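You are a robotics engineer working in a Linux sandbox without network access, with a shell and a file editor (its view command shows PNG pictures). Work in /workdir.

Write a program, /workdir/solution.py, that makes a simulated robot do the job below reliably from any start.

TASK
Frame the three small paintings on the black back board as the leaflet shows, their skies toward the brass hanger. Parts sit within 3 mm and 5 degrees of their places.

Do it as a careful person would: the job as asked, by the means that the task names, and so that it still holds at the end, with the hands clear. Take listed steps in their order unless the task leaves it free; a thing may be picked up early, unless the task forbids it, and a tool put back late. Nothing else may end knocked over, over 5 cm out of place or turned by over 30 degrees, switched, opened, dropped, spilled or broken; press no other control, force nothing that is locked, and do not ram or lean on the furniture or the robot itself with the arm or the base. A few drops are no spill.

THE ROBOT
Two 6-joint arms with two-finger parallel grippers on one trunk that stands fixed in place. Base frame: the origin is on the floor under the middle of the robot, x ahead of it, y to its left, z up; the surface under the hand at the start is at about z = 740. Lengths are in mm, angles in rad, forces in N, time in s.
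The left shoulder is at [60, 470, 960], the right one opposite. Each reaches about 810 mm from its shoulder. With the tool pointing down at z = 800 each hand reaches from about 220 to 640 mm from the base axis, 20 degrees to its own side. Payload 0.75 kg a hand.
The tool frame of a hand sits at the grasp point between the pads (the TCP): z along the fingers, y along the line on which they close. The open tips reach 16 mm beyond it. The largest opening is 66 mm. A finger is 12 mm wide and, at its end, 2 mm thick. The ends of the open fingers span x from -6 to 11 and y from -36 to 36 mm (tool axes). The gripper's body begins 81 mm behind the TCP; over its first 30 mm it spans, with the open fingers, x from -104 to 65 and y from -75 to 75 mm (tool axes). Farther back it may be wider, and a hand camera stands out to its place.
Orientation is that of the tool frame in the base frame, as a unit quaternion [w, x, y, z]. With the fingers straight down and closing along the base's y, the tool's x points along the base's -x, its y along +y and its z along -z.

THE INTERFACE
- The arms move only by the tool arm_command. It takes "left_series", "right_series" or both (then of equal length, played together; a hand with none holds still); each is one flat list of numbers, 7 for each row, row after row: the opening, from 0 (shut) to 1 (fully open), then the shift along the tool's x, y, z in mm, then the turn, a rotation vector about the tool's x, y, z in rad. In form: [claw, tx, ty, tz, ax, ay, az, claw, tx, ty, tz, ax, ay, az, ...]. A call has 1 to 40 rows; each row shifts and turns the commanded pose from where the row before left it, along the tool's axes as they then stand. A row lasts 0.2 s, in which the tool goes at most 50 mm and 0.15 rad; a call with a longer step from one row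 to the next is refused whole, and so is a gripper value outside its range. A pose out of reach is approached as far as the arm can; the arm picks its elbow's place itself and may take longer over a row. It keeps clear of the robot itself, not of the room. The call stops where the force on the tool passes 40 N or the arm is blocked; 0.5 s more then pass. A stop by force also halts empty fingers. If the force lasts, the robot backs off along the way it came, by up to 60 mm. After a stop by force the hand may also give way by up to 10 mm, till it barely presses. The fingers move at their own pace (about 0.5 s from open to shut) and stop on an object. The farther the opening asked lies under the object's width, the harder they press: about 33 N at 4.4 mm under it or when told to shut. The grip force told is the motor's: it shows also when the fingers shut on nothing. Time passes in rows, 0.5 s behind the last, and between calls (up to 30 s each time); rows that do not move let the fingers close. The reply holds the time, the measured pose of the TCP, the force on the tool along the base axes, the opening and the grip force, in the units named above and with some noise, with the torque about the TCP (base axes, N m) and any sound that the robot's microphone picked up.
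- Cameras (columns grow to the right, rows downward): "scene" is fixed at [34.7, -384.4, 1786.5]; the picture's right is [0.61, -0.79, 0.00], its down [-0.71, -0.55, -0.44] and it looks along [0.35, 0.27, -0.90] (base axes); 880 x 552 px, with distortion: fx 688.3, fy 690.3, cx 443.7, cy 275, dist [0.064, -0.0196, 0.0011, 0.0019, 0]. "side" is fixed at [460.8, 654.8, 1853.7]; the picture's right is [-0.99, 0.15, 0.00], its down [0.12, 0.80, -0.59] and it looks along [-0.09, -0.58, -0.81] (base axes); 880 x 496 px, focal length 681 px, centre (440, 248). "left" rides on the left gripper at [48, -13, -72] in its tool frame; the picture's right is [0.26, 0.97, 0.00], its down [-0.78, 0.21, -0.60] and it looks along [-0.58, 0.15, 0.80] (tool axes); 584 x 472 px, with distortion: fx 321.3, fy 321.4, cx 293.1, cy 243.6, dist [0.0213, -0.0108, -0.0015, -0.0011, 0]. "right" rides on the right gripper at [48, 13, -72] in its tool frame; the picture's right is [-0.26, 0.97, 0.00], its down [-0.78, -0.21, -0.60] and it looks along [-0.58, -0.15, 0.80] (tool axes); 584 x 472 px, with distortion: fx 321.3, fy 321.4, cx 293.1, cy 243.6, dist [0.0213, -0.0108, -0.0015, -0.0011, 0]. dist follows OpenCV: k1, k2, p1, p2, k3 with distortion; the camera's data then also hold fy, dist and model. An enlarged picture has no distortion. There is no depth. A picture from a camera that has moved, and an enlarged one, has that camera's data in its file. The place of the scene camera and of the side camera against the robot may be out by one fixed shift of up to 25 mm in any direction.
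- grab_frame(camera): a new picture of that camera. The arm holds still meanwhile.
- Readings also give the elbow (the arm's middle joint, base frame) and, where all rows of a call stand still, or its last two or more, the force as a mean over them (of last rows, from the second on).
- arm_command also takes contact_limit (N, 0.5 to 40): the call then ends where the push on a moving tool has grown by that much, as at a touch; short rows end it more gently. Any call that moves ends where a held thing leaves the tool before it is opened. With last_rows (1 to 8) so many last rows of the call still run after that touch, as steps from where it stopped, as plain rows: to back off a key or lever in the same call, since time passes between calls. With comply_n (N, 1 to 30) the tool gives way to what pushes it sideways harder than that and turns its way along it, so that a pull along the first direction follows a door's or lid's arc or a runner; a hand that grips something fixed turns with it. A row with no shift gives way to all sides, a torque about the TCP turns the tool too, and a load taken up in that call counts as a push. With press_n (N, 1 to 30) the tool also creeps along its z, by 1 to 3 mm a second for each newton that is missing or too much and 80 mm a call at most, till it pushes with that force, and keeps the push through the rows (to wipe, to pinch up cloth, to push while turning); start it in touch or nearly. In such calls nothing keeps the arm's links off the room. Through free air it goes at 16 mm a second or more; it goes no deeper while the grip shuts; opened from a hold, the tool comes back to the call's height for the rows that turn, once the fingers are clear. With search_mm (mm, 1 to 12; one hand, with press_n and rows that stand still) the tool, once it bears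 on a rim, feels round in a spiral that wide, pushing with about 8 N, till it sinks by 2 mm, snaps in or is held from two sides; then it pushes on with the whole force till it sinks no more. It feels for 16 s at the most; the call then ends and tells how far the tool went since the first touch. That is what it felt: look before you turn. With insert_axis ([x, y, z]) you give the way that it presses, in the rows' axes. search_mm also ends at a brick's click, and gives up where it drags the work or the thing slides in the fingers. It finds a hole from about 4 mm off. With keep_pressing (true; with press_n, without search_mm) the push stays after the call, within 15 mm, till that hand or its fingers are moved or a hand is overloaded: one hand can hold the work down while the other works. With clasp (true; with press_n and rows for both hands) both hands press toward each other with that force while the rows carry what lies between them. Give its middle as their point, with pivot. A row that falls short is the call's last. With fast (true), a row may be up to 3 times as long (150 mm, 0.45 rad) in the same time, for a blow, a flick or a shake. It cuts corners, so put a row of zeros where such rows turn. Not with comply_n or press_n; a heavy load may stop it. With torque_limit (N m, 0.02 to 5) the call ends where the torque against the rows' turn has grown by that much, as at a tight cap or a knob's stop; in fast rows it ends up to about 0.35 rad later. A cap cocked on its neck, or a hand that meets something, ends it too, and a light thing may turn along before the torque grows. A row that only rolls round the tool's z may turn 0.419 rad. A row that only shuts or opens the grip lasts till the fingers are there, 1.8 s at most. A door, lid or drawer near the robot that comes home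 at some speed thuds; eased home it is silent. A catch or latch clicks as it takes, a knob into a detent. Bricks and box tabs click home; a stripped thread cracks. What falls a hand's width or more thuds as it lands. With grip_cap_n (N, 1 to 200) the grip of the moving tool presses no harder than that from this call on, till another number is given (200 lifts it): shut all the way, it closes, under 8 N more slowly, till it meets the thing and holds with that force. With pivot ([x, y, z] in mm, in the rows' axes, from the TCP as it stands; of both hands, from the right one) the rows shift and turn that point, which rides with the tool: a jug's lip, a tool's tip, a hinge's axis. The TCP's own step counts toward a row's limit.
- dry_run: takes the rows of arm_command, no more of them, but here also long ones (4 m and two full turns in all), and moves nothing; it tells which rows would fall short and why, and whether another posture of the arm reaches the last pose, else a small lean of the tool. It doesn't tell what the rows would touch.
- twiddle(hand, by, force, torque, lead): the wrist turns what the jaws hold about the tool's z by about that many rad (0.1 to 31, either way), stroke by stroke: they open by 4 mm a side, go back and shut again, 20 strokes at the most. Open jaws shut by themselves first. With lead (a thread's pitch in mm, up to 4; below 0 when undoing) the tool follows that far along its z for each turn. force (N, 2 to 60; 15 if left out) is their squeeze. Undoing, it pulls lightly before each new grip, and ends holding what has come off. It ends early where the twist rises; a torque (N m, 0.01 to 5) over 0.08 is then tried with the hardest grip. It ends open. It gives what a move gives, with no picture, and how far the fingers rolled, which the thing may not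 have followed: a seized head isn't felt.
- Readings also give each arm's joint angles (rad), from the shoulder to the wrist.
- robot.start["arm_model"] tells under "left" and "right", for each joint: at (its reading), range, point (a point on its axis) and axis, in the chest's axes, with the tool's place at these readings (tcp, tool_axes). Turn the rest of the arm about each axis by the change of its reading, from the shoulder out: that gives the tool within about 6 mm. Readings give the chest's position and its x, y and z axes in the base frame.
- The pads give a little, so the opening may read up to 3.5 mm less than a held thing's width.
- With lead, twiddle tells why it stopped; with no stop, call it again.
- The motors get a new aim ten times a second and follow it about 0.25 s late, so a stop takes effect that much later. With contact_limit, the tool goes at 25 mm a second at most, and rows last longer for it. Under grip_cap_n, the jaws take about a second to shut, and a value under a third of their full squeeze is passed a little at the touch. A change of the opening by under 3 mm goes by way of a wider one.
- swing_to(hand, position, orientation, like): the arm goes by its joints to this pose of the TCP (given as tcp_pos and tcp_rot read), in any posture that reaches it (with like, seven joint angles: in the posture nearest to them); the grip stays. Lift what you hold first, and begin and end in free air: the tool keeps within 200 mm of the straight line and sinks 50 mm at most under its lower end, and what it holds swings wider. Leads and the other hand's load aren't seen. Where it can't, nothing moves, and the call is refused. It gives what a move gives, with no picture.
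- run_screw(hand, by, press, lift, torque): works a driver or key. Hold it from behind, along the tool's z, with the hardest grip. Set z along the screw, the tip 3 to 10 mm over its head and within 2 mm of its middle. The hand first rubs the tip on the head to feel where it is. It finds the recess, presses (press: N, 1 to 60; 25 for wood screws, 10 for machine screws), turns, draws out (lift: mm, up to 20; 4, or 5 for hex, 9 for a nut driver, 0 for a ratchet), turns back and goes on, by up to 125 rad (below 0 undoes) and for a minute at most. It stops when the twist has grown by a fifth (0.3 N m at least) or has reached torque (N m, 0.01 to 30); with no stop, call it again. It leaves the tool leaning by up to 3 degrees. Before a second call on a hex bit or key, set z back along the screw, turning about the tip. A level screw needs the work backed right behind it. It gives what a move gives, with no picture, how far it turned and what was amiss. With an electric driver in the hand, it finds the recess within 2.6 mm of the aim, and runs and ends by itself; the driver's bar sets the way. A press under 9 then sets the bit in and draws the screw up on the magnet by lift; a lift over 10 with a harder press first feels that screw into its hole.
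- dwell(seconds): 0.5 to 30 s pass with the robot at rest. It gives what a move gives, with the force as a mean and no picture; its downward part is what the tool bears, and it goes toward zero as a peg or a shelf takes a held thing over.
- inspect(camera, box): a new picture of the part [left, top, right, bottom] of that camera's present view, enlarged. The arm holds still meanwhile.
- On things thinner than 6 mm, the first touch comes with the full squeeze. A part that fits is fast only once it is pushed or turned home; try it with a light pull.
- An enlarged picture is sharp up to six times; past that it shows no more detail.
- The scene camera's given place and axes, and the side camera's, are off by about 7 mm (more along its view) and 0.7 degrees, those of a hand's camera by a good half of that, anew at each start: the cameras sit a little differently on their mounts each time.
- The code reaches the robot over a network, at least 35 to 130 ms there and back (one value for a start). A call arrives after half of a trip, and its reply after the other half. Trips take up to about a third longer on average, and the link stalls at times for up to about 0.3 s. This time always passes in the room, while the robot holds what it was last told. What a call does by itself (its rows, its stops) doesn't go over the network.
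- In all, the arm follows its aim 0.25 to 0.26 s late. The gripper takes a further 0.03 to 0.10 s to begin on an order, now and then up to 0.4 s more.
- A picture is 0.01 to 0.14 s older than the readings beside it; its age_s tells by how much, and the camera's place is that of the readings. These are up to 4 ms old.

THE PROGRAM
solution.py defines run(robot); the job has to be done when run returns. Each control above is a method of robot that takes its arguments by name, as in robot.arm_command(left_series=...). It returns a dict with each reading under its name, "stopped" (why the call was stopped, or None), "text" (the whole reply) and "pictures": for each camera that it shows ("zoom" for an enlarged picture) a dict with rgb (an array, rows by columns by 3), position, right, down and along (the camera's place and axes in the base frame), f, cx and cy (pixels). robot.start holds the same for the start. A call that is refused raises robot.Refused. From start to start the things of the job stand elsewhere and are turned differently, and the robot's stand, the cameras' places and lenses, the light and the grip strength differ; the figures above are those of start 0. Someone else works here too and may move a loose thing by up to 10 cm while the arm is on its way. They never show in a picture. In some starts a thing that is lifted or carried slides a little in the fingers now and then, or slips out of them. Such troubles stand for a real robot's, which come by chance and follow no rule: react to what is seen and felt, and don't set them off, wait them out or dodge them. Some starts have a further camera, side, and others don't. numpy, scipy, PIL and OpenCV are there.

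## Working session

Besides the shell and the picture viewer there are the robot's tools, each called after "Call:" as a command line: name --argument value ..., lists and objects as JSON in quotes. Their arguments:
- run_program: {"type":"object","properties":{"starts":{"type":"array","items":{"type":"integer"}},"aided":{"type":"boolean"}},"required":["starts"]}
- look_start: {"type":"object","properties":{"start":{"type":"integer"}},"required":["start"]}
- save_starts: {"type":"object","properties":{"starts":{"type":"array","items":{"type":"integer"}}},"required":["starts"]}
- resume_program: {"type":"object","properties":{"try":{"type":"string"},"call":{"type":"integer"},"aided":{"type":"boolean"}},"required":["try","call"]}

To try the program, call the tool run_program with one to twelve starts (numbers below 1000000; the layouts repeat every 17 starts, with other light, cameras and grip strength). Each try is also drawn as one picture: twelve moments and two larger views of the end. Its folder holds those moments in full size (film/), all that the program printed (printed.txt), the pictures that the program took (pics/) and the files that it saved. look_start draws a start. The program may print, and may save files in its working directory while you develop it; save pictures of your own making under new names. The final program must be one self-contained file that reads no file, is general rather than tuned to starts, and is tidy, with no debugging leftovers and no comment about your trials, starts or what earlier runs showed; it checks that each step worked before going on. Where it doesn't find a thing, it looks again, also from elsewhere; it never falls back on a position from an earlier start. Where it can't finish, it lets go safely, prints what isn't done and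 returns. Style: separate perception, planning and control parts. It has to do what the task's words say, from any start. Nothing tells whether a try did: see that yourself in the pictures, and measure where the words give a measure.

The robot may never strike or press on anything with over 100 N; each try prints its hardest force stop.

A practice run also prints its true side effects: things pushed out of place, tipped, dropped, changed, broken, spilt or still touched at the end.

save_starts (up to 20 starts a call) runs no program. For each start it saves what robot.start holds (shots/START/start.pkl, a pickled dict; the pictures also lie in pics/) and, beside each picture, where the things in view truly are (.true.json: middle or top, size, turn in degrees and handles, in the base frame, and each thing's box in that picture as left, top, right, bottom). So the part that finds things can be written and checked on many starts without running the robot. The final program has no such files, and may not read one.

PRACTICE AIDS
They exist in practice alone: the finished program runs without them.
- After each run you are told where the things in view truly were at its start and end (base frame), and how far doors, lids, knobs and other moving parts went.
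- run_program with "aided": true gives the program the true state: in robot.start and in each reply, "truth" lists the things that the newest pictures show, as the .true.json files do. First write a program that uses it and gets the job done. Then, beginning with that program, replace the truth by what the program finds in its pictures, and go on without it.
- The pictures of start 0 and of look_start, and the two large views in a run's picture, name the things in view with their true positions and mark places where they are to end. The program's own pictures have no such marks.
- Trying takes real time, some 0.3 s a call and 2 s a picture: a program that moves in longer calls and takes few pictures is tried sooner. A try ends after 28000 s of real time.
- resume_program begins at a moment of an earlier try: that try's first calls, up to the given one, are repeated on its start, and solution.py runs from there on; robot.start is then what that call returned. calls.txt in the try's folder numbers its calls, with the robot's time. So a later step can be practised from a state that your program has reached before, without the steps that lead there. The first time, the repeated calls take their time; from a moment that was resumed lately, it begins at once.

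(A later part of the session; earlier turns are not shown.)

View /workdir/v/m0.png

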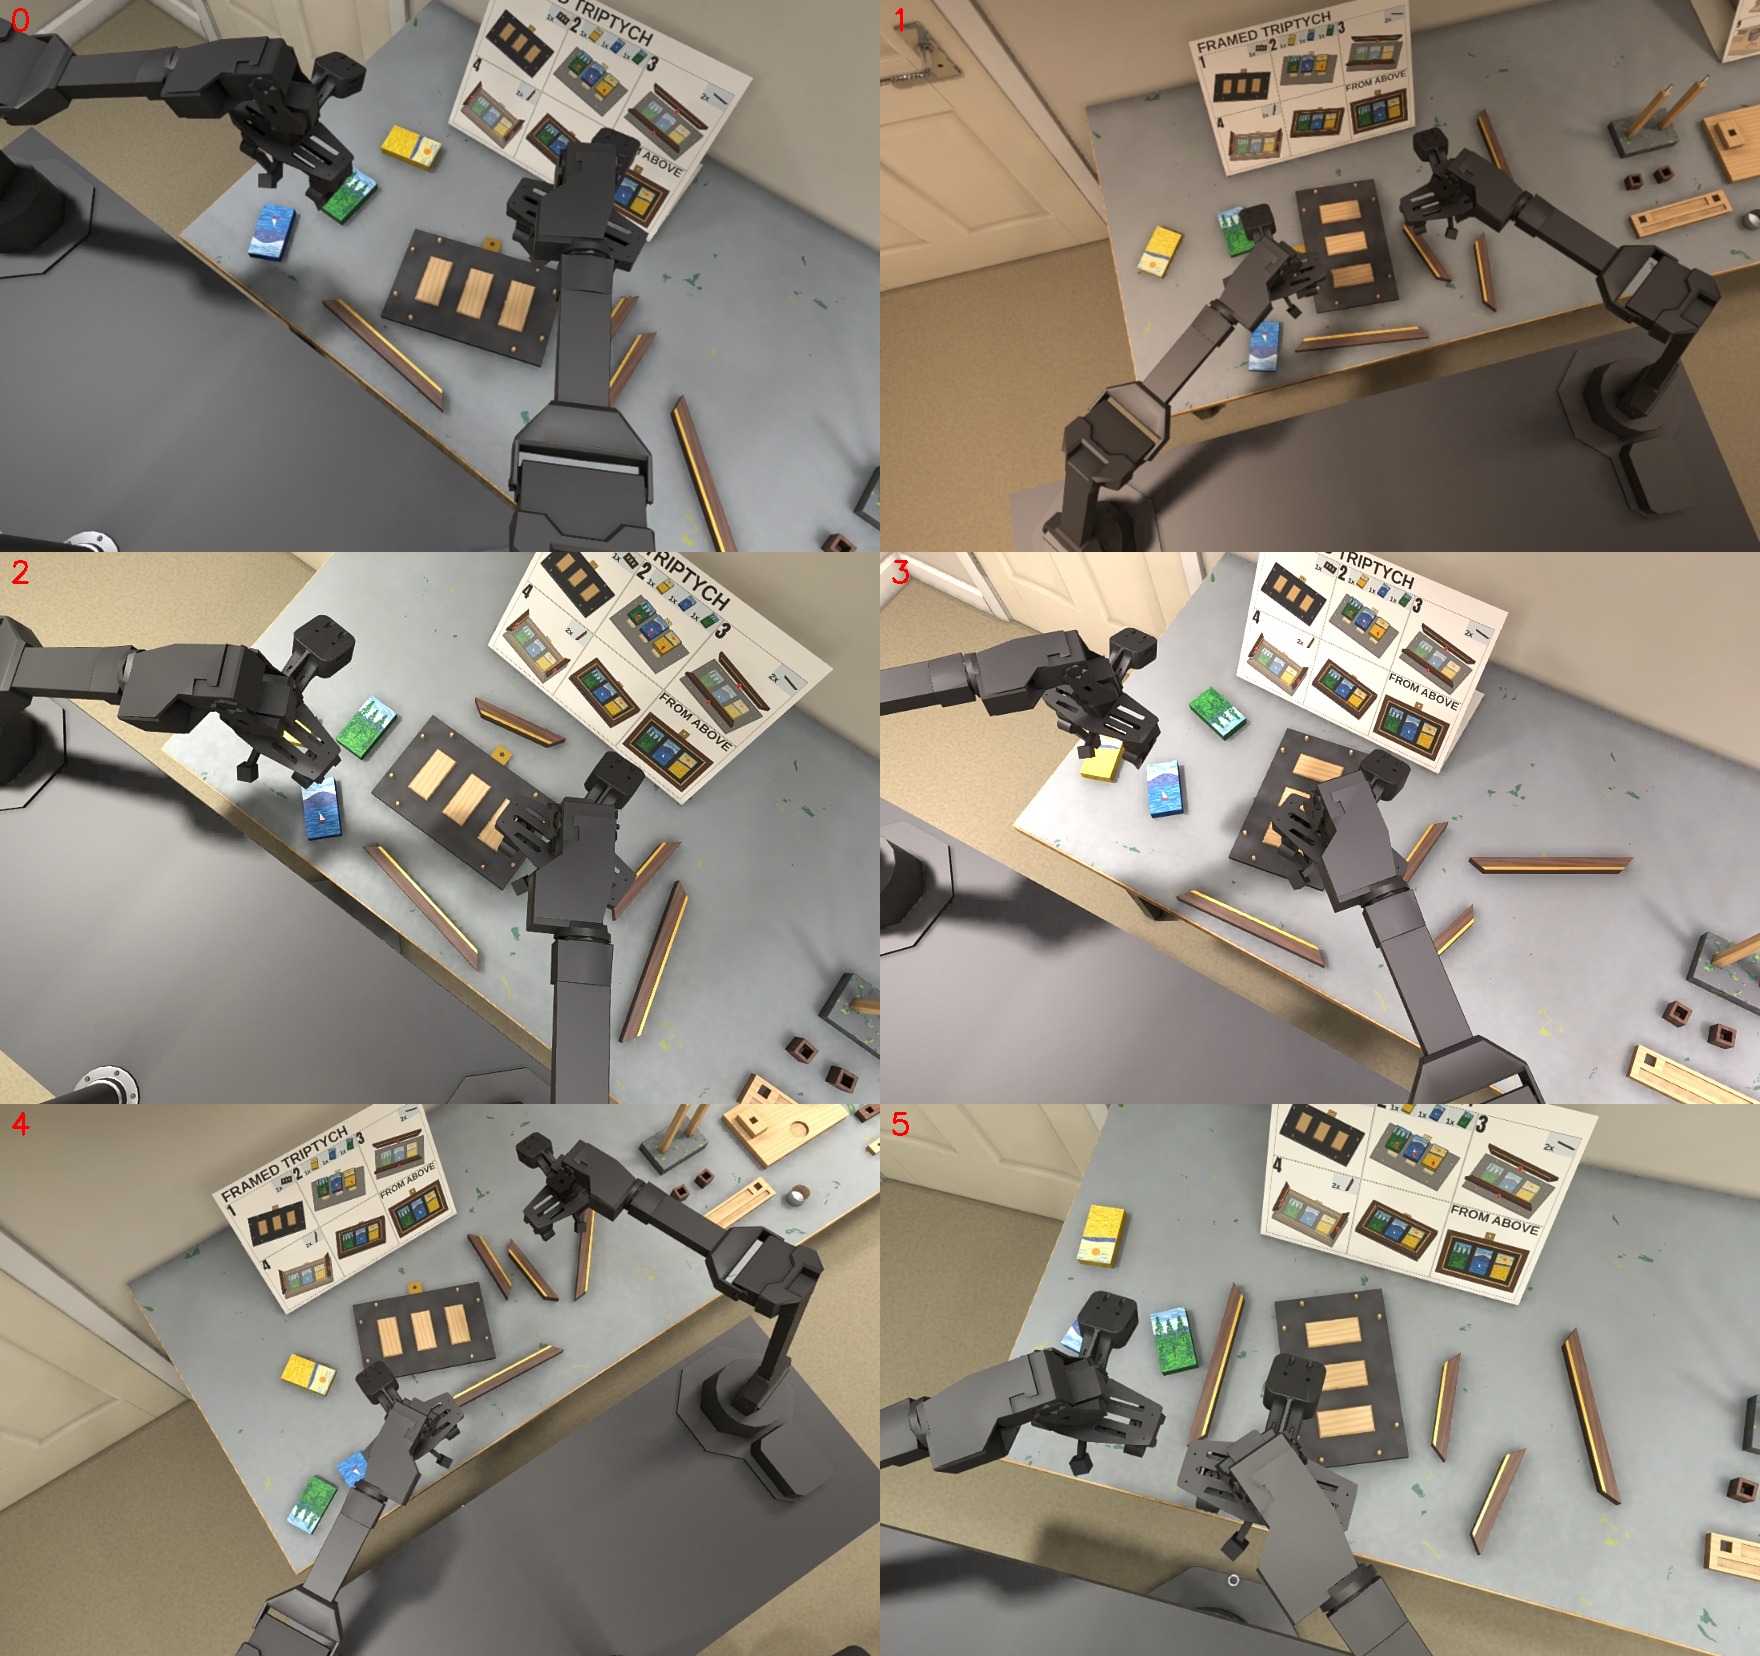

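View /workdir/v/m1.png

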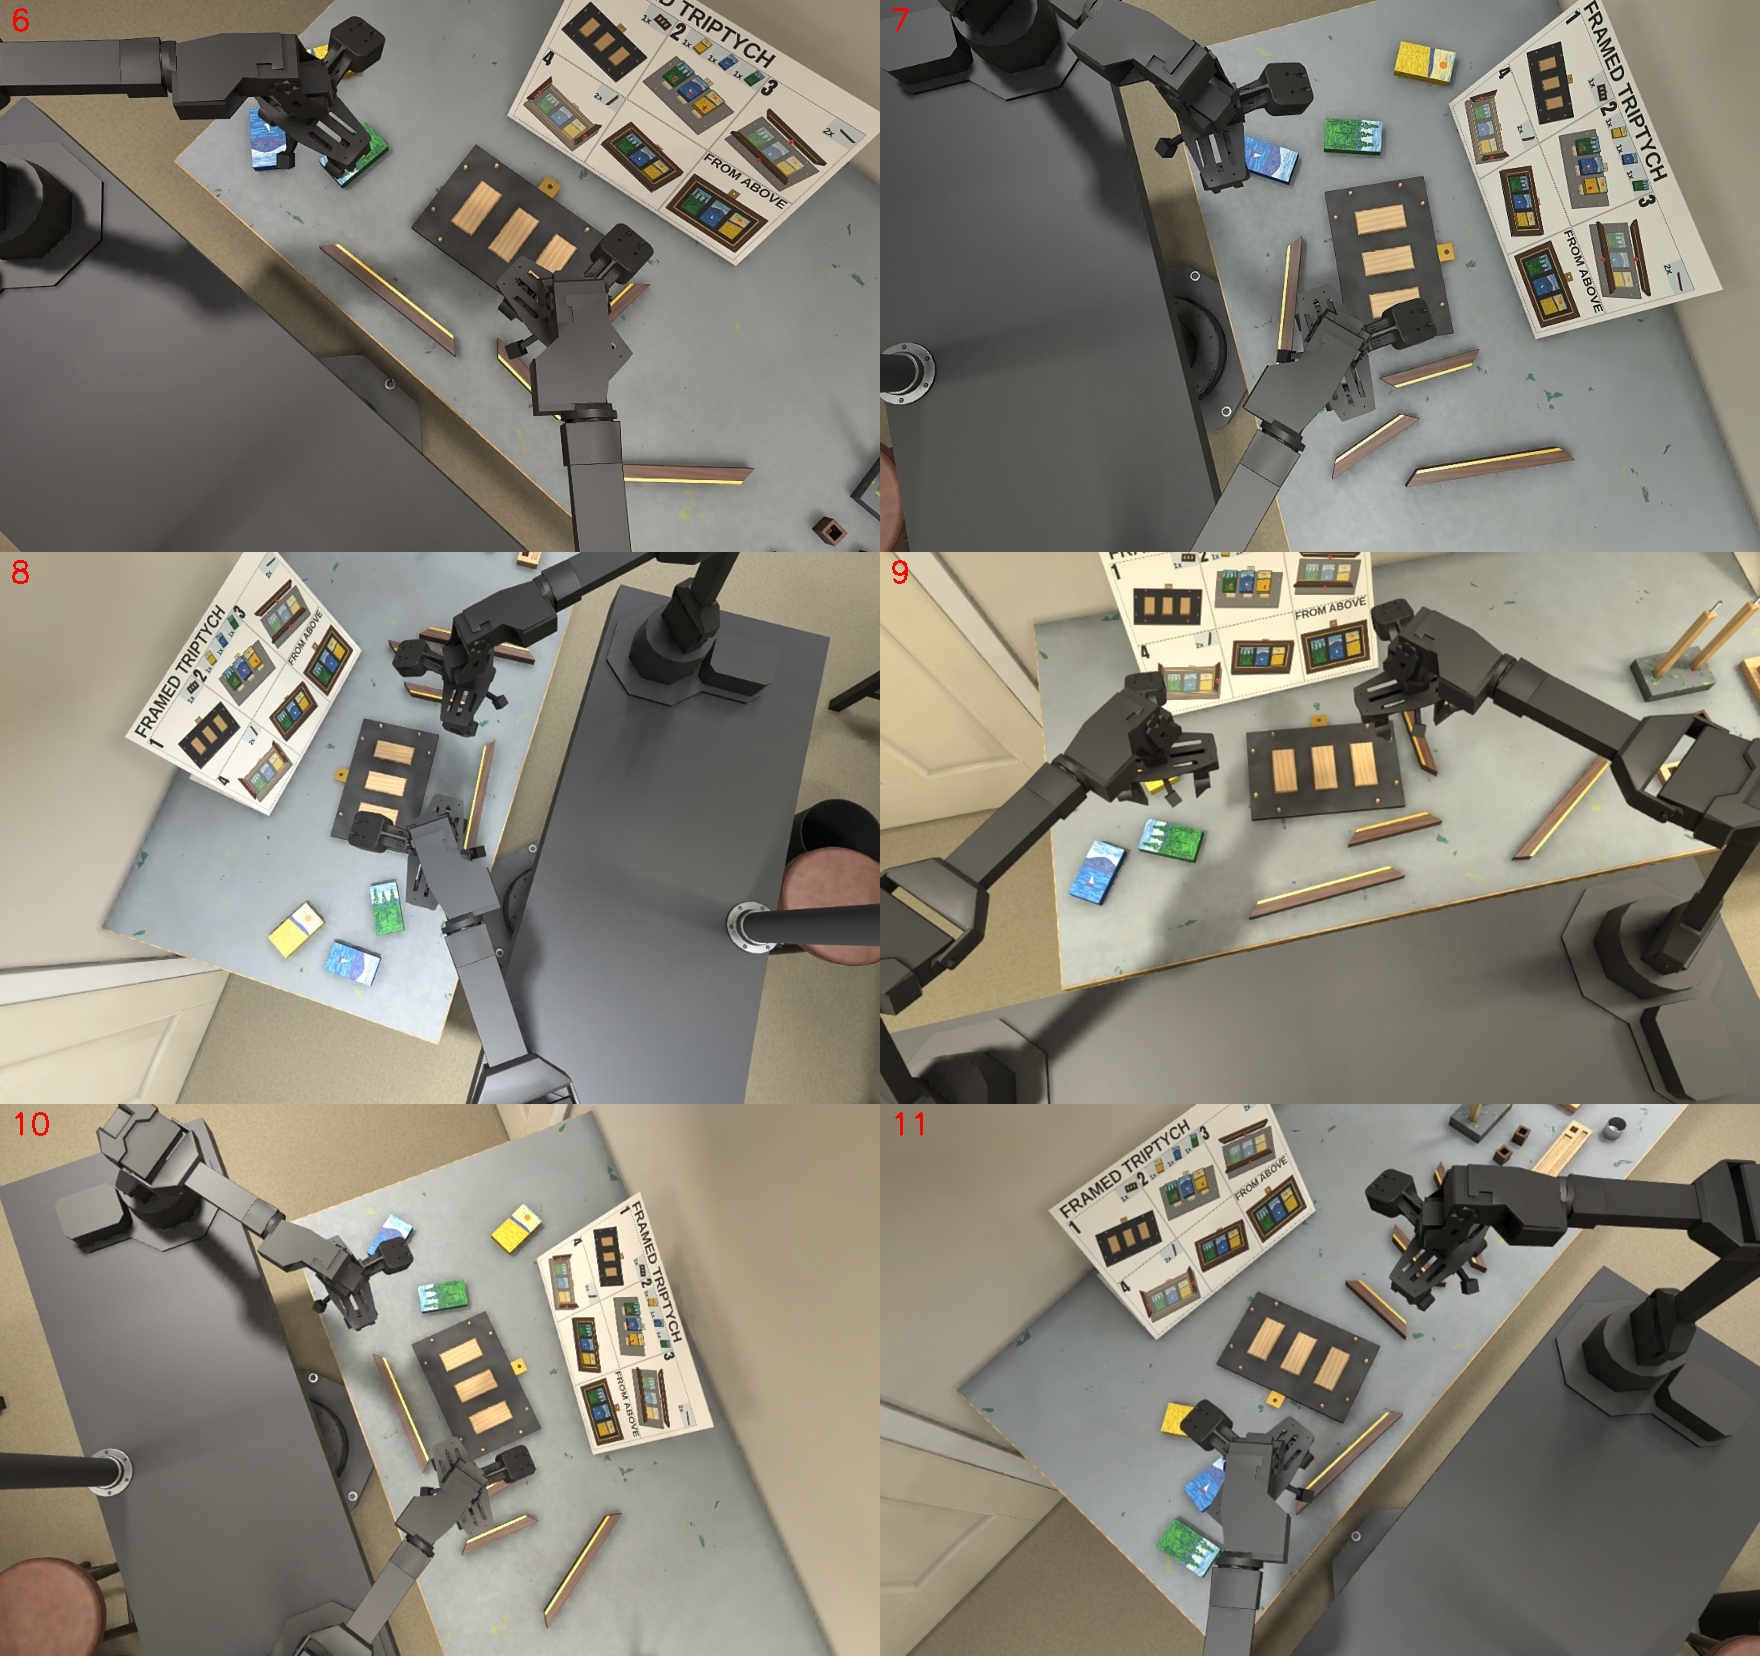

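View /workdir/v/m2.png

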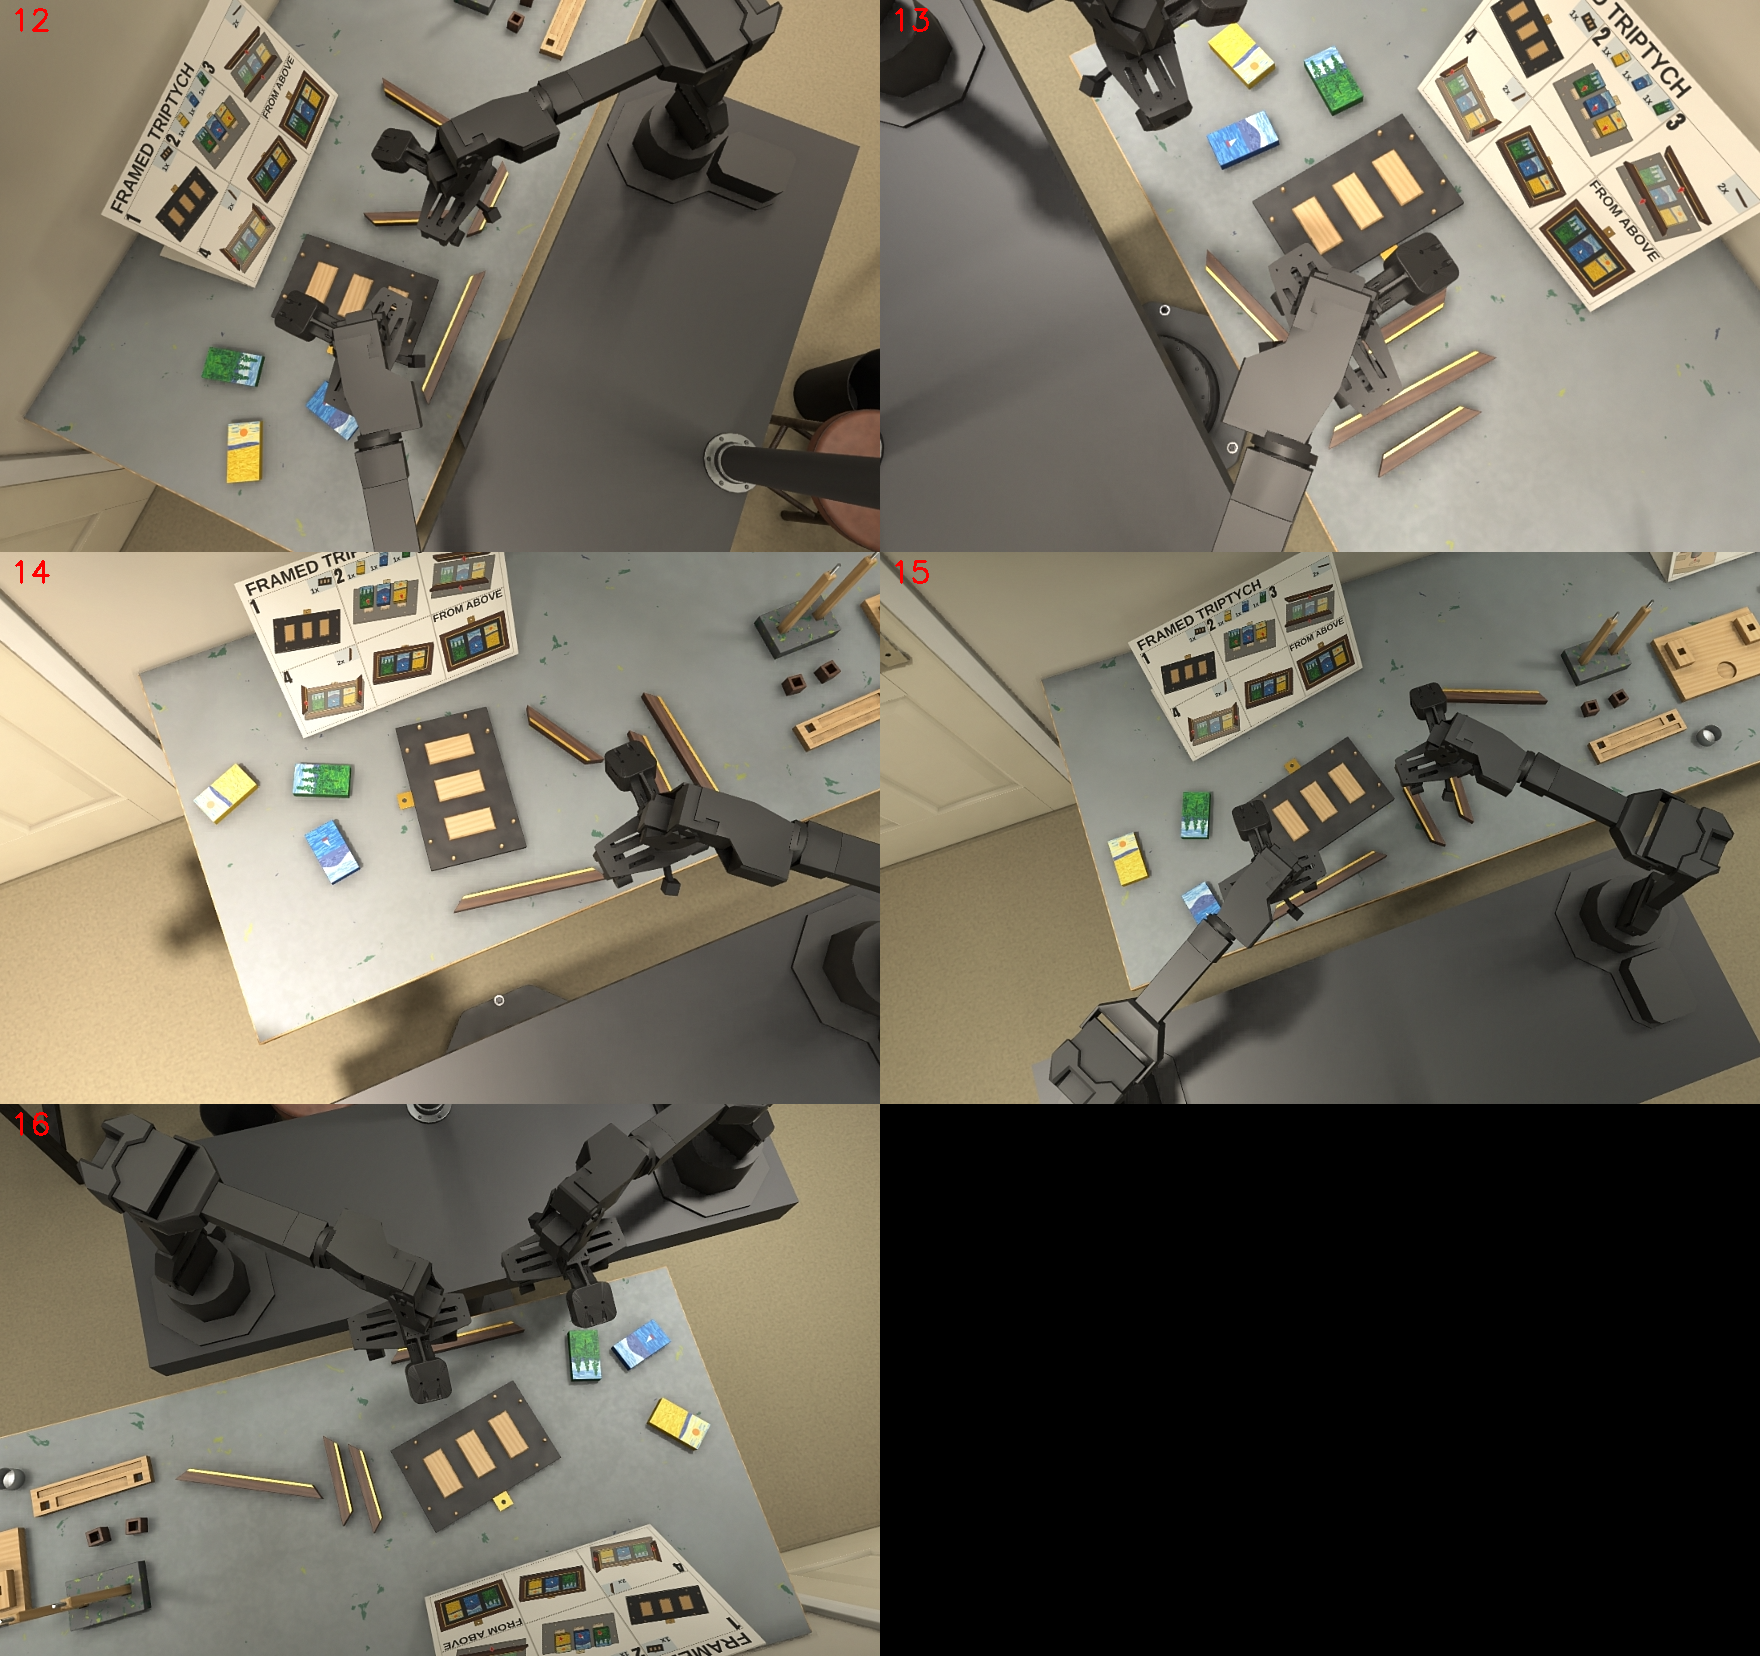

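```bash
cd /workdir; cat > tab.py <<'E'
import json,glob,pickle,numpy as np,sys
for i in range(17):
    T={}
    for f in glob.glob(f'shots/{i}/pics/*.true.json'):
        for t in json.load(open(f))['things']:
            T[(t['name'],tuple(t['centre']))]=t
    s=pickle.load(open(f'shots/{i}/start.pkl','rb'))
    print(i, 'L',s['left_tcp_pos'],'R',s['right_tcp_pos'],'cam',s['pictures']['scene']['position'], 'f',s['pictures']['scene']['f'],s['pictures']['left']['f'],s['pictures']['right']['f'], s['pictures']['left']['rgb'].shape,'side' in s['pictures'], s['chest position'], s['arm_model']['left']['point'][1])
    print('    ',' | '.join(f"{k[0][:5]} {t['centre'][0]:.0f},{t['centre'][1]:.0f},{t['centre'][2]:.0f} {t['yaw']:.0f}" for k,t in sorted(T.items())))
E
python3 tab.py
```

```text
0 L [286.0, 36.1, 1061.7] R [414.0, -264.3, 1034.1] cam [  34.7 -384.4 1786.5] f 688.3 321.3 321.3 (472, 584, 3) True [-0.0, 0.0, 959.9] [60.0, 470.0, 0.0]
     back  433,-134,750 -70 | field 579,124,749 -167 | fores 433,148,749 -90 | lake  300,201,749 118 | leafl 769,-97,873 -88 | long  258,-86,751 -94 | long  384,-575,751 48 | short 459,-398,751 4 | short 495,-344,751 3
1 L [343.3, 78.5, 1023.3] R [413.4, -219.8, 997.6] cam [  25.    92.8 2179.2] f 725.5 321.3 321.3 (472, 584, 3) True [0.1, 0.1, 959.9] [60.0, 470.0, 0.0]
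     back  498,-74,750 -5 | field 575,284,749 54 | fores 579,124,749 -86 | lake  332,124,749 72 | leafl 810,-90,873 -88 | long  298,-64,751 -99 | long  585,-449,751 2 | short 368,-341,751 -10 | short 442,-237,751 17
2 L [286.8, 30.7, 1074.6] R [361.5, -282.7, 1019.5] cam [ 197.7 -245.  1797.5] f 651.3 321.3 321.3 (472, 584, 3) True [-0.0, 0.3, 960.0] [60.0, 470.0, 0.0]
     back  448,-130,750 -90 | field 356,188,749 23 | fores 434,77,749 -90 | lake  282,50,749 -44 | leafl 754,-213,873 -95 | long  260,-175,751 -100 | long  403,-514,751 -167 | short 501,-426,751 -5 | short 589,-121,751 101
3 L [363.6, 204.8, 1007.3] R [319.6, -150.1, 1066.4] cam [  67.7 -283.7 1860.7] f 719.3 321.3 321.3 (472, 584, 3) True [-0.1, -0.1, 960.0] [60.0, 470.0, 0.0]
     back  517,-7,750 -172 | field 435,366,749 -73 | fores 602,234,749 163 | lake  428,234,749 -52 | long  289,-24,751 -87 | long  610,-404,751 118 | short 405,-301,751 160 | short 518,-205,751 -7
4 L [277.0, 82.4, 1055.3] R [482.1, -347.8, 993.3] cam [ 100.4  141.8 2161.2] f 725.5 321.3 321.3 (472, 584, 3) True [0.1, -0.1, 960.3] [60.0, 470.0, 0.0]
     back  531,-84,750 -112 | easel 575,-725,851 -90 | field 567,163,749 125 | fores 343,288,749 29 | lake  332,185,749 91 | leafl 800,-74,873 -90 | long  349,-162,751 -95 | long  495,-470,751 139 | short 505,-335,751 2 | short 563,-278,751 176 | squar 475,-700,753 -97
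5 L [348.0, 51.8, 1006.1] R [314.1, -161.9, 1075.5] cam [ 235.5 -238.1 1811.5] f 725.5 321.3 321.3 (472, 584, 3) True [0.0, 0.1, 960.0] [60.0, 470.0, 0.0]
     back  539,-155,750 22 | field 674,256,749 96 | fores 536,91,749 -61 | lake  528,217,749 77 | long  517,14,751 -178 | long  580,-532,751 23 | short 427,-425,751 -12 | short 540,-329,751 4
6 L [375.2, 182.7, 995.0] R [379.7, -171.9, 999.3] cam [ 227.1 -131.3 1834.5] f 725.5 321.3 321.3 (472, 584, 3) True [-0.1, -0.1, 960.0] [60.0, 470.0, 0.0]
     back  522,-46,750 -85 | field 522,360,749 58 | fores 443,222,749 83 | lake  375,339,749 138 | leafl 771,-112,873 -84 | long  316,30,751 -87 | long  379,-429,751 130 | short 357,-213,751 86 | short 504,-232,751 -5
7 L [331.4, 123.5, 1048.9] R [387.7, -152.5, 977.5] cam [ 371.6 -177.3 1829.9] f 652.8 321.3 321.3 (472, 584, 3) True [0.1, -0.1, 960.0] [60.0, 470.0, 0.0]
     back  541,-25,750 -97 | field 687,288,749 -119 | fores 532,197,749 -110 | lake  381,198,749 -124 | long  346,-64,751 69 | long  583,-374,751 -7 | short 419,-292,751 18 | short 542,-212,751 -180
8 L [341.6, 85.7, 1004.7] R [379.3, -172.6, 971.6] cam [ 308.9  185.2 1753.3] f 488.9 321.3 321.3 (472, 584, 3) True [-0.1, 0.1, 959.9] [60.0, 470.0, 0.0]
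     back  528,-69,750 -85 | field 580,265,749 152 | fores 426,172,749 -151 | lake  454,291,749 89 | leafl 793,-151,873 -97 | long  319,-101,751 -83 | long  428,-437,751 -176 | short 470,-295,751 4 | short 536,-378,751 4
9 L [394.2, 133.9, 951.0] R [406.4, -205.2, 987.2] cam [8.6000e+00 6.0000e-01 1.7791e+03] f 633.4 321.3 321.3 (472, 584, 3) True [-0.1, -0.0, 959.8] [60.0, 470.0, 0.0]
     back  492,-101,750 -97 | field 550,193,749 -72 | fores 402,180,749 -25 | lake  373,304,749 -122 | leafl 748,-30,873 -87 | long  261,-55,751 -87 | long  318,-484,751 126 | short 344,-190,751 -87 | short 508,-276,751 3
10 L [335.6, 108.0, 1005.4] R [388.7, -259.9, 998.4] cam [ 375.4 -242.2 2222.1] f 725.5 321.3 321.3 (472, 584, 3) True [0.1, 0.2, 960.0] [60.0, 470.0, 0.0]
     back  512,-86,750 -86 | field 698,190,749 -66 | fores 503,112,749 79 | lake  443,262,749 -51 | long  342,-80,751 -87 | long  559,-489,751 34 | short 434,-373,751 2 | short 468,-288,751 9
11 L [339.9, 94.1, 999.4] R [338.6, -244.8, 1084.4] cam [ 208.5  121.1 1800.4] f 585.7 321.3 321.3 (472, 584, 3) True [0.1, 0.0, 960.0] [60.0, 470.0, 0.0]
     back  504,-124,750 15 | field 569,91,749 120 | fores 416,248,749 99 | lake  460,140,749 171 | long  309,-44,751 -96 | long  458,-573,751 -33 | short 454,-313,751 175 | short 466,-444,751 -14
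12 L [338.0, 100.7, 1032.1] R [327.1, -132.2, 1028.5] cam [ 236.7  130.9 1830.8] f 594.2 321.3 321.3 (472, 584, 3) True [0.1, -0.2, 960.1] [60.0, 470.0, 0.0]
     back  466,15,750 5 | field 519,321,749 -151 | fores 608,204,749 105 | lake  407,195,749 77 | long  277,-11,751 -89 | long  489,-388,751 -10 | short 317,-274,751 89 | short 446,-177,751 27
13 L [330.9, 121.7, 1036.4] R [362.9, -206.3, 1051.4] cam [ 318.4 -266.  1730.1] f 688.2 321.3 321.3 (472, 584, 3) True [0.1, 0.1, 960.0] [60.0, 470.0, 0.0]
     back  521,-23,750 -178 | field 486,288,749 -168 | fores 588,179,749 -2 | lake  421,163,749 -95 | long  316,-96,751 104 | long  439,-289,751 -2 | short 430,-347,751 1 | short 483,-199,751 -177
14 L [415.1, 766.2, 976.9] R [312.8, -164.5, 1051.7] cam [ 221.5  141.1 1968.4] f 725.5 321.3 321.3 (472, 584, 3) True [-0.1, -0.0, 960.0] [60.0, 470.0, 0.0]
     back  578,-18,750 -8 | field 716,349,749 22 | fores 676,188,749 -24 | lake  549,214,749 99 | long  365,-70,751 -99 | long  480,-419,751 -176 | short 473,-353,751 179 | short 591,-231,751 30
15 L [269.0, 106.3, 1072.5] R [361.2, -208.8, 1057.5] cam [  55.7  101.3 2201.3] f 725.5 321.3 321.3 (472, 584, 3) True [0.1, 0.0, 960.1] [60.0, 470.0, 0.0]
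     back  492,-38,750 -75 | field 498,361,749 -89 | fores 539,206,749 69 | lake  347,246,749 -77 | long  313,1,751 -80 | long  579,-454,751 -112 | short 385,-231,751 6 | short 413,-320,751 -6
16 L [282.9, 56.4, 1066.1] R [312.0, -164.1, 1048.3] cam [ 564.7 -178.2 1838.1] f 589.2 321.3 321.3 (472, 584, 3) True [0.1, 0.1, 960.0] [60.0, 470.0, 0.0]
     back  475,-87,750 -75 | field 505,286,749 -47 | fores 336,161,749 -104 | lake  344,271,749 -161 | long  246,-67,751 89 | long  406,-496,751 67 | short 440,-342,751 0 | short 466,-297,751 3
```

Call:
look_start --start 13

```text
t: 0.0
left_tcp_pos: [330.9, 121.7, 1036.4]
left_tcp_rot: [-0.004, 0.002, 1.0, 0.006]
left_contact_force: [-1.0, 0.0, -1.0]
left_ft_torque: [0.03, -0.03, 0.01]
left_gripper_width: 65.9
left_finger_force: 0.2
left_joint angles: [0.909, 0.295, 0.0, 1.253, 0.0, 1.607, 0.904]
left_elbow: [147.8, 354.8, 1230.7]
right_tcp_pos: [362.9, -206.3, 1051.4]
right_tcp_rot: [-0.006, -0.002, 1.0, -0.005]
right_contact_force: [0.0, 0.8, 0.5]
right_ft_torque: [0.03, 0.0, 0.0]
right_gripper_width: 66.0
right_finger_force: 0.0
right_joint angles: [0.717, 0.154, 0.0, 1.405, 0.0, 1.6, 0.712]
right_elbow: [138.0, -401.3, 1244.8]
chest position: [0.1, 0.1, 960.0]
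chest axes: [[1.0, 0.0, 0.0], [0.0, 1.0, 0.0], [0.0, 0.0, 1.0]]
pictures: runs/002_start13/pics/000_scene.png, runs/002_start13/pics/000_right.png, runs/002_start13/pics/000_left.png, runs/002_start13/pics/000_side.png
```

View /workdir/runs/002_start13/pics/000_side.png

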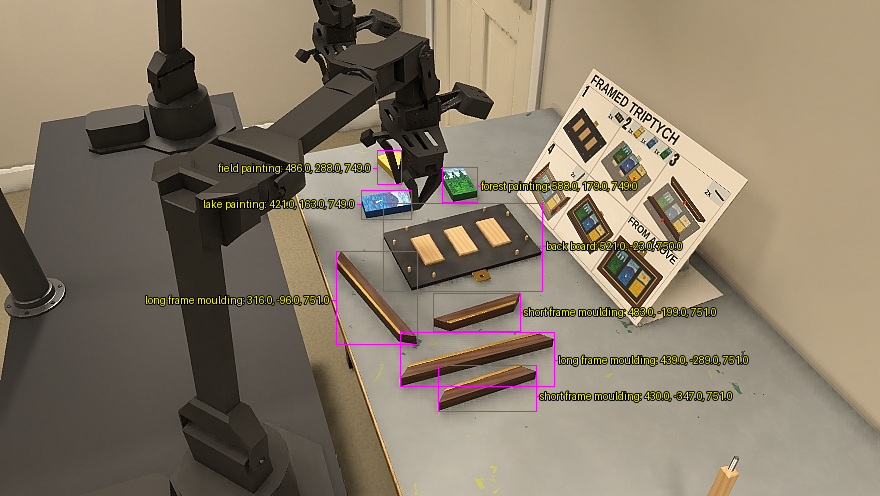

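```bash
cd /workdir; mkdir -p dev; cat > dev/base0.py <<'E'
import numpy as np, cv2, pickle, time
from scipy.spatial.transform import Rotation as Rot
np.set_printoptions(precision=2, suppress=True, linewidth=200)
def q2R(q): return Rot.from_quat([q[1],q[2],q[3],q[0]]).as_matrix()
def down(yaw, lean=0.0):
    R0=np.diag([-1.,1,-1])
    return Rot.from_euler('z',yaw).as_matrix()@R0@Rot.from_euler('y',lean).as_matrix()
class Arm:
    def __init__(s,robot,name):
        s.r=robot; s.n=name; s.last=robot.start
        s.p=np.array(s.last[name+'_tcp_pos']); s.R=q2R(s.last[name+'_tcp_rot']); s.claw=1.0
    def meas(s):
        return np.array(s.last[s.n+'_tcp_pos']), q2R(s.last[s.n+'_tcp_rot'])
    def rows(s,p,R,step=35,astep=0.12):
        p=np.array(p,float)
        rv=Rot.from_matrix(s.R.T@R).as_rotvec()
        n=int(max(1,np.ceil(np.linalg.norm(p-s.p)/step),np.ceil(np.linalg.norm(rv)/astep)))
        out=[];Rc=s.R.copy();d=(p-s.p)/n
        for i in range(n):
            out+= [s.claw,*(Rc.T@d),*(rv/n)]
            Rc=Rc@Rot.from_rotvec(rv/n).as_matrix()
        return [float(x) for x in out]
    def go(s,p,R=None,step=35,hold=0,**kw):
        R=s.R if R is None else R
        rows=s.rows(p,R,step)+[s.claw,0,0,0,0,0,0]*hold
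        for k in range(0,len(rows),280):
            s.last=s.r.arm_command(**{s.n+'_series':rows[k:k+280]},**kw)
        s.p=np.array(p,float); s.R=R
        s.show()
        return s.last
    def show(s,tag=''):
        mp,mR=s.meas()
        print(tag,s.n,'t',s.last['t'],'cmd',s.p,'err',mp-s.p,'rot',np.degrees(Rot.from_matrix(mR@s.R.T).as_rotvec()),'F',s.last[s.n+'_contact_force'],'w',s.last[s.n+'_gripper_width'],s.last[s.n+'_finger_force'],s.last['stopped'],list(s.last.get('pictures',{})))
    def grip(s,c,n=1,**kw):
        s.claw=c
        s.last=s.r.arm_command(**{s.n+'_series':[c,0,0,0,0,0,0]*n},**kw); s.show('grip')
LOG=[]
def keep(tag,r):
    LOG.append((tag,r)); return r
def dump():
    pickle.dump(LOG,open('log.pkl','wb'))
E
cat dev/base0.py > solution.py; cat >> solution.py <<'E'
def run(robot):
    L=Arm(robot,'left'); R=Arm(robot,'right')
    keep('start',robot.start)
    print(robot.start.get('truth'))
    r=L.go([330,450,1050],down(0)); print(r['text'])
    R.go([330,-450,1050],down(0))
    keep('s',robot.grab_frame(camera='scene'))
    r=keep('z',robot.inspect(camera='scene',box=[440,0,760,245])); print(r['text']); print({k:(v.shape if hasattr(v,'shape') else v) for k,v in r['pictures']['zoom'].items()})
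    keep('z',robot.inspect(camera='scene',box=[375,220,570,375]))
    keep('z',robot.inspect(camera='side',box=[330,140,490,325]))
    keep('z',robot.inspect(camera='side',box=[310,135,420,195]))
    R.go([433,-134,1000],down(0)); keep('h',robot.grab_frame(camera='right'))
    R.go([433,-134,900],down(0)); keep('h',robot.grab_frame(camera='right'))
    R.go([433,-134,830],down(0)); keep('h',robot.grab_frame(camera='right'))
    r=keep('z',robot.inspect(camera='right',box=[0,0,584,472]));print({k:(v.shape if hasattr(v,'shape') else v) for k,v in r['pictures']['zoom'].items()})
    R.go([433,-134,830],down(0),hold=5)
    R.go([433,-134,830],down(0),hold=5)
    R.go([480,-370,900],down(0)); keep('h',robot.grab_frame(camera='right'))
    R.go([480,-370,820],down(0)); keep('h',robot.grab_frame(camera='right'))
    R.go([480,-370,820],down(np.pi/2)); keep('h',robot.grab_frame(camera='right'))
    R.go([480,-200,1000],down(0)); keep('h',robot.grab_frame(camera='right'))
    R.go([520,-100,960],down(0,0.3)); keep('h',robot.grab_frame(camera='right'))
    dump()
E
```

```text
(no output)
```

Call:
run_program --starts '[0]' --aided true

```text
start 0: the program ran to its end; ended at 28 s after 26 calls; force stops 0; side effects: none; picture: runs/003_start0/film.png
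truly, at the start (base frame, mm): back board middle [433.0, -134.0, 750.0], turned -70.0 degrees; forest painting middle [433.0, 148.0, 749.0], turned -90.0 degrees; lake painting middle [300.0, 201.0, 749.0], turned 118.0 degrees; field painting middle [579.0, 124.0, 749.0], turned -167.0 degrees; long frame moulding middle [258.0, -86.0, 751.0], turned -94.0 degrees; long frame moulding middle [384.0, -575.0, 751.0], turned 48.0 degrees; short frame moulding middle [495.0, -344.0, 751.0], turned 3.0 degrees; short frame moulding middle [459.0, -398.0, 751.0], turned 4.0 degrees; leaflet middle [769.0, -97.0, 873.0], turned -88.0 degrees
truly, at the end (base frame, mm): back board middle [433.0, -134.0, 750.0], turned -70.0 degrees; forest painting middle [433.0, 148.0, 749.0], turned -90.0 degrees; lake painting middle [300.0, 201.0, 749.0], turned 118.0 degrees; field painting middle [579.0, 124.0, 749.0], turned -167.0 degrees; long frame moulding middle [258.0, -86.0, 751.0], turned -94.0 degrees; long frame moulding middle [384.0, -575.0, 751.0], turned 48.0 degrees; short frame moulding middle [495.0, -344.0, 751.0], turned 3.0 degrees; short frame moulding middle [459.0, -398.0, 751.0], turned 4.0 degrees; leaflet middle [769.0, -97.0, 873.0], turned -88.0 degrees
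 err [-0.4  0.3 -2.4] rot [-0.92  0.34  0.  ] F [5.4, -1.1, 2.7] w 66.0 0.1 None []
t: 3.0
left_tcp_pos: [329.6, 450.3, 1047.6]
left_tcp_rot: [-0.003, 0.0, 1.0, -0.008]
left_contact_force: [5.4, -1.1, 2.7]
left_ft_torque: [0.08, 0.08, 0.01]
left_gripper_width: 66.0
left_finger_force: 0.1
left_joint angles: [0.061, -0.288, 0.0, 1.916, 0.016, 1.518, 0.059]
left_elbow: [30.7, 473.5, 1265.6]
right_tcp_pos: [413.9, -264.1, 1034.1]
right_tcp_rot: [-0.008, 0.002, 1.0, -0.004]
right_contact_force: [-2.2, -0.8, -0.4]
right_ft_torque: [0.02, -0.18, 0.0]
right_gripper_width: 66.1
right_finger_force: 0.0
right_joint angles: [0.525, 0.182, 0.0, 1.424, 0.003, 1.553, 0.527]
right_elbow: [156.5, -412.4, 1244.6]
left joints allow a turn about the tool's z of: [2.967, -2.967]
chest position: [-0.0, 0.0, 959.9]
chest axes: [[1.0, 0.0, 0.0], [0.0, 1.0, 0.0], [0.0, 0.0, 1.0]]
 right t 4.9 cmd [ 330. -450. 1050.] err [ 1.9  1.1 -1.9] rot [0.34 0.11 0.11] F [6.6, 1.8, 1.3] w 66.1 0.0 None []
2.26 times; it has an f, cx and cy of its own
{'position': (3,), 'right': (3,), 'down': (3,), 'along': (3,), 'f': 1557.5, 'cx': 91.6, 'cy': 615.3, 'age_s': 0.103, 'rgb': (548, 880, 3)}
 right t 8.3 cmd [ 433. -134. 1000.] err [-3.  -1.2  1.4] rot [-0.11  0.    0.34] F [-7.3, -6.9, -3.9] w 66.1 0.1 None []
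 right t 9.8 cmd [ 433. -134.  900.] err [0.7 2.3 6.1] rot [ 0.34 -0.46  0.34] F [1.8, 1.2, 3.1] w 66.1 0.0 None []
 right t 11.0 cmd [ 433. -134.  830.] err [0.8 3.  6.1] rot [ 0.23 -0.46  0.34] F [0.3, 0.2, 1.8] w 66.1 0.0 None []
{'position': (3,), 'right': (3,), 'down': (3,), 'along': (3,), 'f': 323.6, 'cx': 292.0, 'cy': 243.8, 'age_s': 0.123, 'rgb': (475, 584, 3)}
 right t 13.2 cmd [ 433. -134.  830.] err [1.  2.6 5.3] rot [ 0.23 -0.46  0.34] F [0.7, -0.1, 3.4] w 66.1 0.0 None []
 right t 15.0 cmd [ 433. -134.  830.] err [0.9 2.4 4.8] rot [ 0.23 -0.46  0.34] F [-0.2, 0.6, 2.1] w 66.1 0.1 None []
 right t 17.3 cmd [ 480. -370.  900.] err [-0.4  0.8 -6.2] rot [ 0.    0.92 -0.11] F [6.7, 1.3, -3.3] w 66.1 0.0 None []
 right t 18.7 cmd [ 480. -370.  820.] err [2.4 1.6 6.7] rot [ 0.34 -0.46 -0.11] F [1.2, 0.3, 2.6] w 66.1 0.2 None []
 right t 22.3 cmd [ 480. -370.  820.] err [1.6 2.2 3.5] rot [ 0.57 -0.41 -0.16] F [2.5, 0.4, 2.4] w 66.1 0.1 None []
 right t 25.9 cmd [ 480. -200. 1000.] err [-1.2 -1.1  1.9] rot [0.11 0.11 0.34] F [-9.2, -6.0, -3.1] w 66.1 0.0 None []
 right t 27.3 cmd [ 520. -100.  960.] err [-21.  -54.8  24.3] rot [-0.26 -9.62 -0.19] F [-6.3, -5.3, -0.8] w 66.1 0.0 None []
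```

```bash
cd /workdir; ls runs/003_start0 runs/003_start0/pics; cat runs/003_start0/calls.txt | cut -c1-200 | head -30; head -c 1500 runs/003_start0/printed.txt
```

```text
runs/003_start0:
calls.txt
film
film.png
log.pkl
pics
printed.txt
solution.py

runs/003_start0/pics:
000_left.json
000_left.png
000_right.json
000_right.png
000_scene.json
000_scene.png
000_side.json
000_side.png
003_scene.json
003_scene.png
004_zoom.json
004_zoom.png
005_zoom.json
005_zoom.png
006_zoom.json
006_zoom.png
007_zoom.json
007_zoom.png
009_right.json
009_right.png
011_right.json
011_right.png
014_right.json
014_right.png
015_zoom.json
015_zoom.png
020_right.json
020_right.png
022_right.json
022_right.png
025_right.json
025_right.png
027_right.json
027_right.png
029_right.json
029_right.png
1 3.0 s arm_command
2 4.9 s arm_command
3 5.0 s grab_frame
4 5.2 s inspect
5 5.3 s inspect
6 5.5 s inspect
7 5.7 s inspect
8 8.3 s arm_command
9 8.4 s grab_frame
10 9.8 s arm_command
11 9.9 s grab_frame
12 11.0 s arm_command
13 11.2 s grab_frame
14 11.3 s inspect
15 13.2 s arm_command
16 15.0 s arm_command
17 17.3 s arm_command
18 17.5 s grab_frame
19 18.7 s arm_command
20 18.9 s grab_frame
21 22.3 s arm_command
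22 22.5 s grab_frame
23 25.9 s arm_command
24 26.1 s grab_frame
25 27.3 s arm_command
26 27.4 s grab_frame
[{'name': 'back board', 'centre': [433.0, -134.0, 750.0], 'size': [266.0, 194.0, 21.0], 'yaw': -70.0, 'tilt': 0, 'foot_top_z': [740.0, 761.0]}, {'name': 'forest painting', 'centre': [433.0, 148.0, 749.0], 'size': [54.0, 96.0, 18.0], 'yaw': -90.0, 'tilt': 0, 'foot_top_z': [740.0, 758.0]}, {'name': 'lake painting', 'centre': [300.0, 201.0, 749.0], 'size': [54.0, 96.0, 18.0], 'yaw': 118.0, 'tilt': 0, 'foot_top_z': [740.0, 758.0]}, {'name': 'field painting', 'centre': [579.0, 124.0, 749.0], 'size': [54.0, 96.0, 18.0], 'yaw': -167.0, 'tilt': 0, 'foot_top_z': [740.0, 758.0]}, {'name': 'long frame moulding', 'centre': [258.0, -86.0, 751.0], 'size': [265.0, 22.0, 22.0], 'yaw': -94.0, 'tilt': 0, 'foot_top_z': [740.0, 761.0]}, {'name': 'long frame moulding', 'centre': [384.0, -575.0, 751.0], 'size': [265.0, 22.0, 22.0], 'yaw': 48.0, 'tilt': 0, 'foot_top_z': [740.0, 761.0]}, {'name': 'short frame moulding', 'centre': [495.0, -344.0, 751.0], 'size': [167.0, 22.0, 22.0], 'yaw': 3.0, 'tilt': 0, 'foot_top_z': [740.0, 761.0]}, {'name': 'short frame moulding', 'centre': [459.0, -398.0, 751.0], 'size': [167.0, 22.0, 22.0], 'yaw': 4.0, 'tilt': 0, 'foot_top_z': [740.0, 761.0]}, {'name': 'leaflet', 'centre': [769.0, -97.0, 873.0], 'size': [420.0, 193.0, 265.0], 'yaw': -88.0, 'tilt': 0, 'foot_top_z': [740.0, 1005.0]}]
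 left t 3.0 cmd [ 330.  450. 1050.] err [-0.4  0.3 -2.4] rot [-0.92  0.34  0.  ] F [5.4, -1.1, 2.7] w 66.0 0.1 None []
t: 3.0
left_tcp_pos: [329.6, 450.3, 1047.6]
left_tcp_rot: [-0.0
```

View /workdir/runs/003_start0/pics/004_zoom.png

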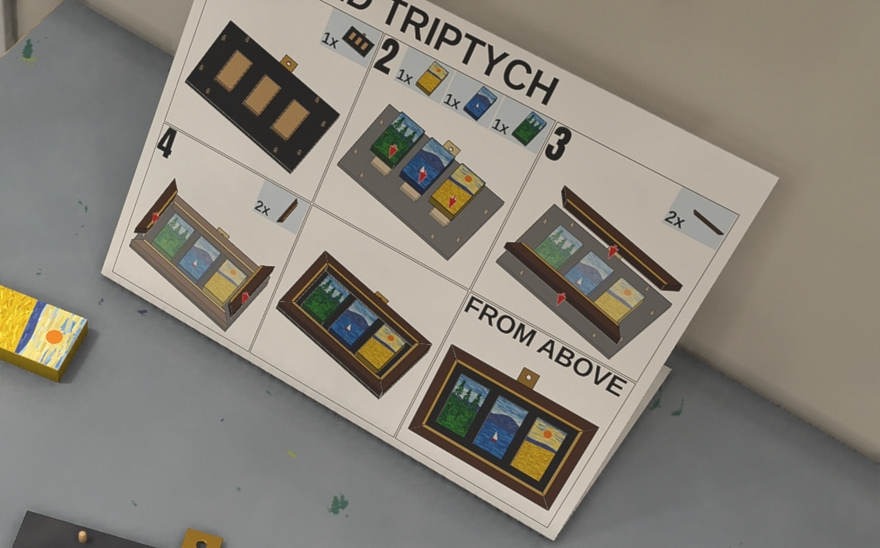

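View /workdir/runs/003_start0/pics/006_zoom.png

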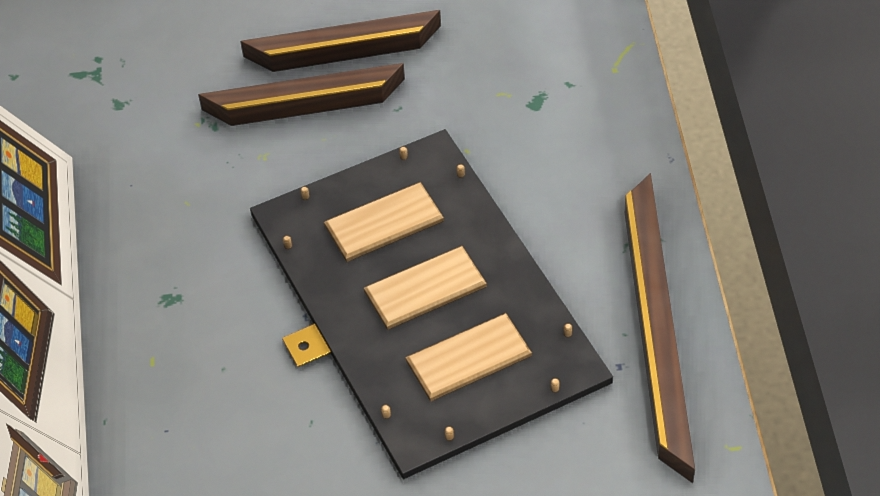

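```bash
cd /workdir; cat > dev/mont.py <<'E'
import sys,cv2,numpy as np
out=sys.argv[1]; nc=int(sys.argv[2]); fs=sys.argv[3:]
ims=[cv2.imread(f) for f in fs]
h=max(i.shape[0] for i in ims); w=max(i.shape[1] for i in ims)
T=[]
for f,i in zip(fs,ims):
    t=np.zeros((h,w,3),np.uint8); t[:i.shape[0],:i.shape[1]]=i
    cv2.putText(t,f.split('/')[-1][:-4],(5,16),0,0.5,(0,0,255),1); T.append(t)
while len(T)%nc: T.append(np.zeros((h,w,3),np.uint8))
cv2.imwrite(out,np.vstack([np.hstack(T[k:k+nc]) for k in range(0,len(T),nc)]))
E
P=runs/003_start0/pics; python3 dev/mont.py v/a.png 3 $P/009_right.png $P/011_right.png $P/014_right.png $P/020_right.png $P/022_right.png $P/025_right.png
```

```text
(no output)
```

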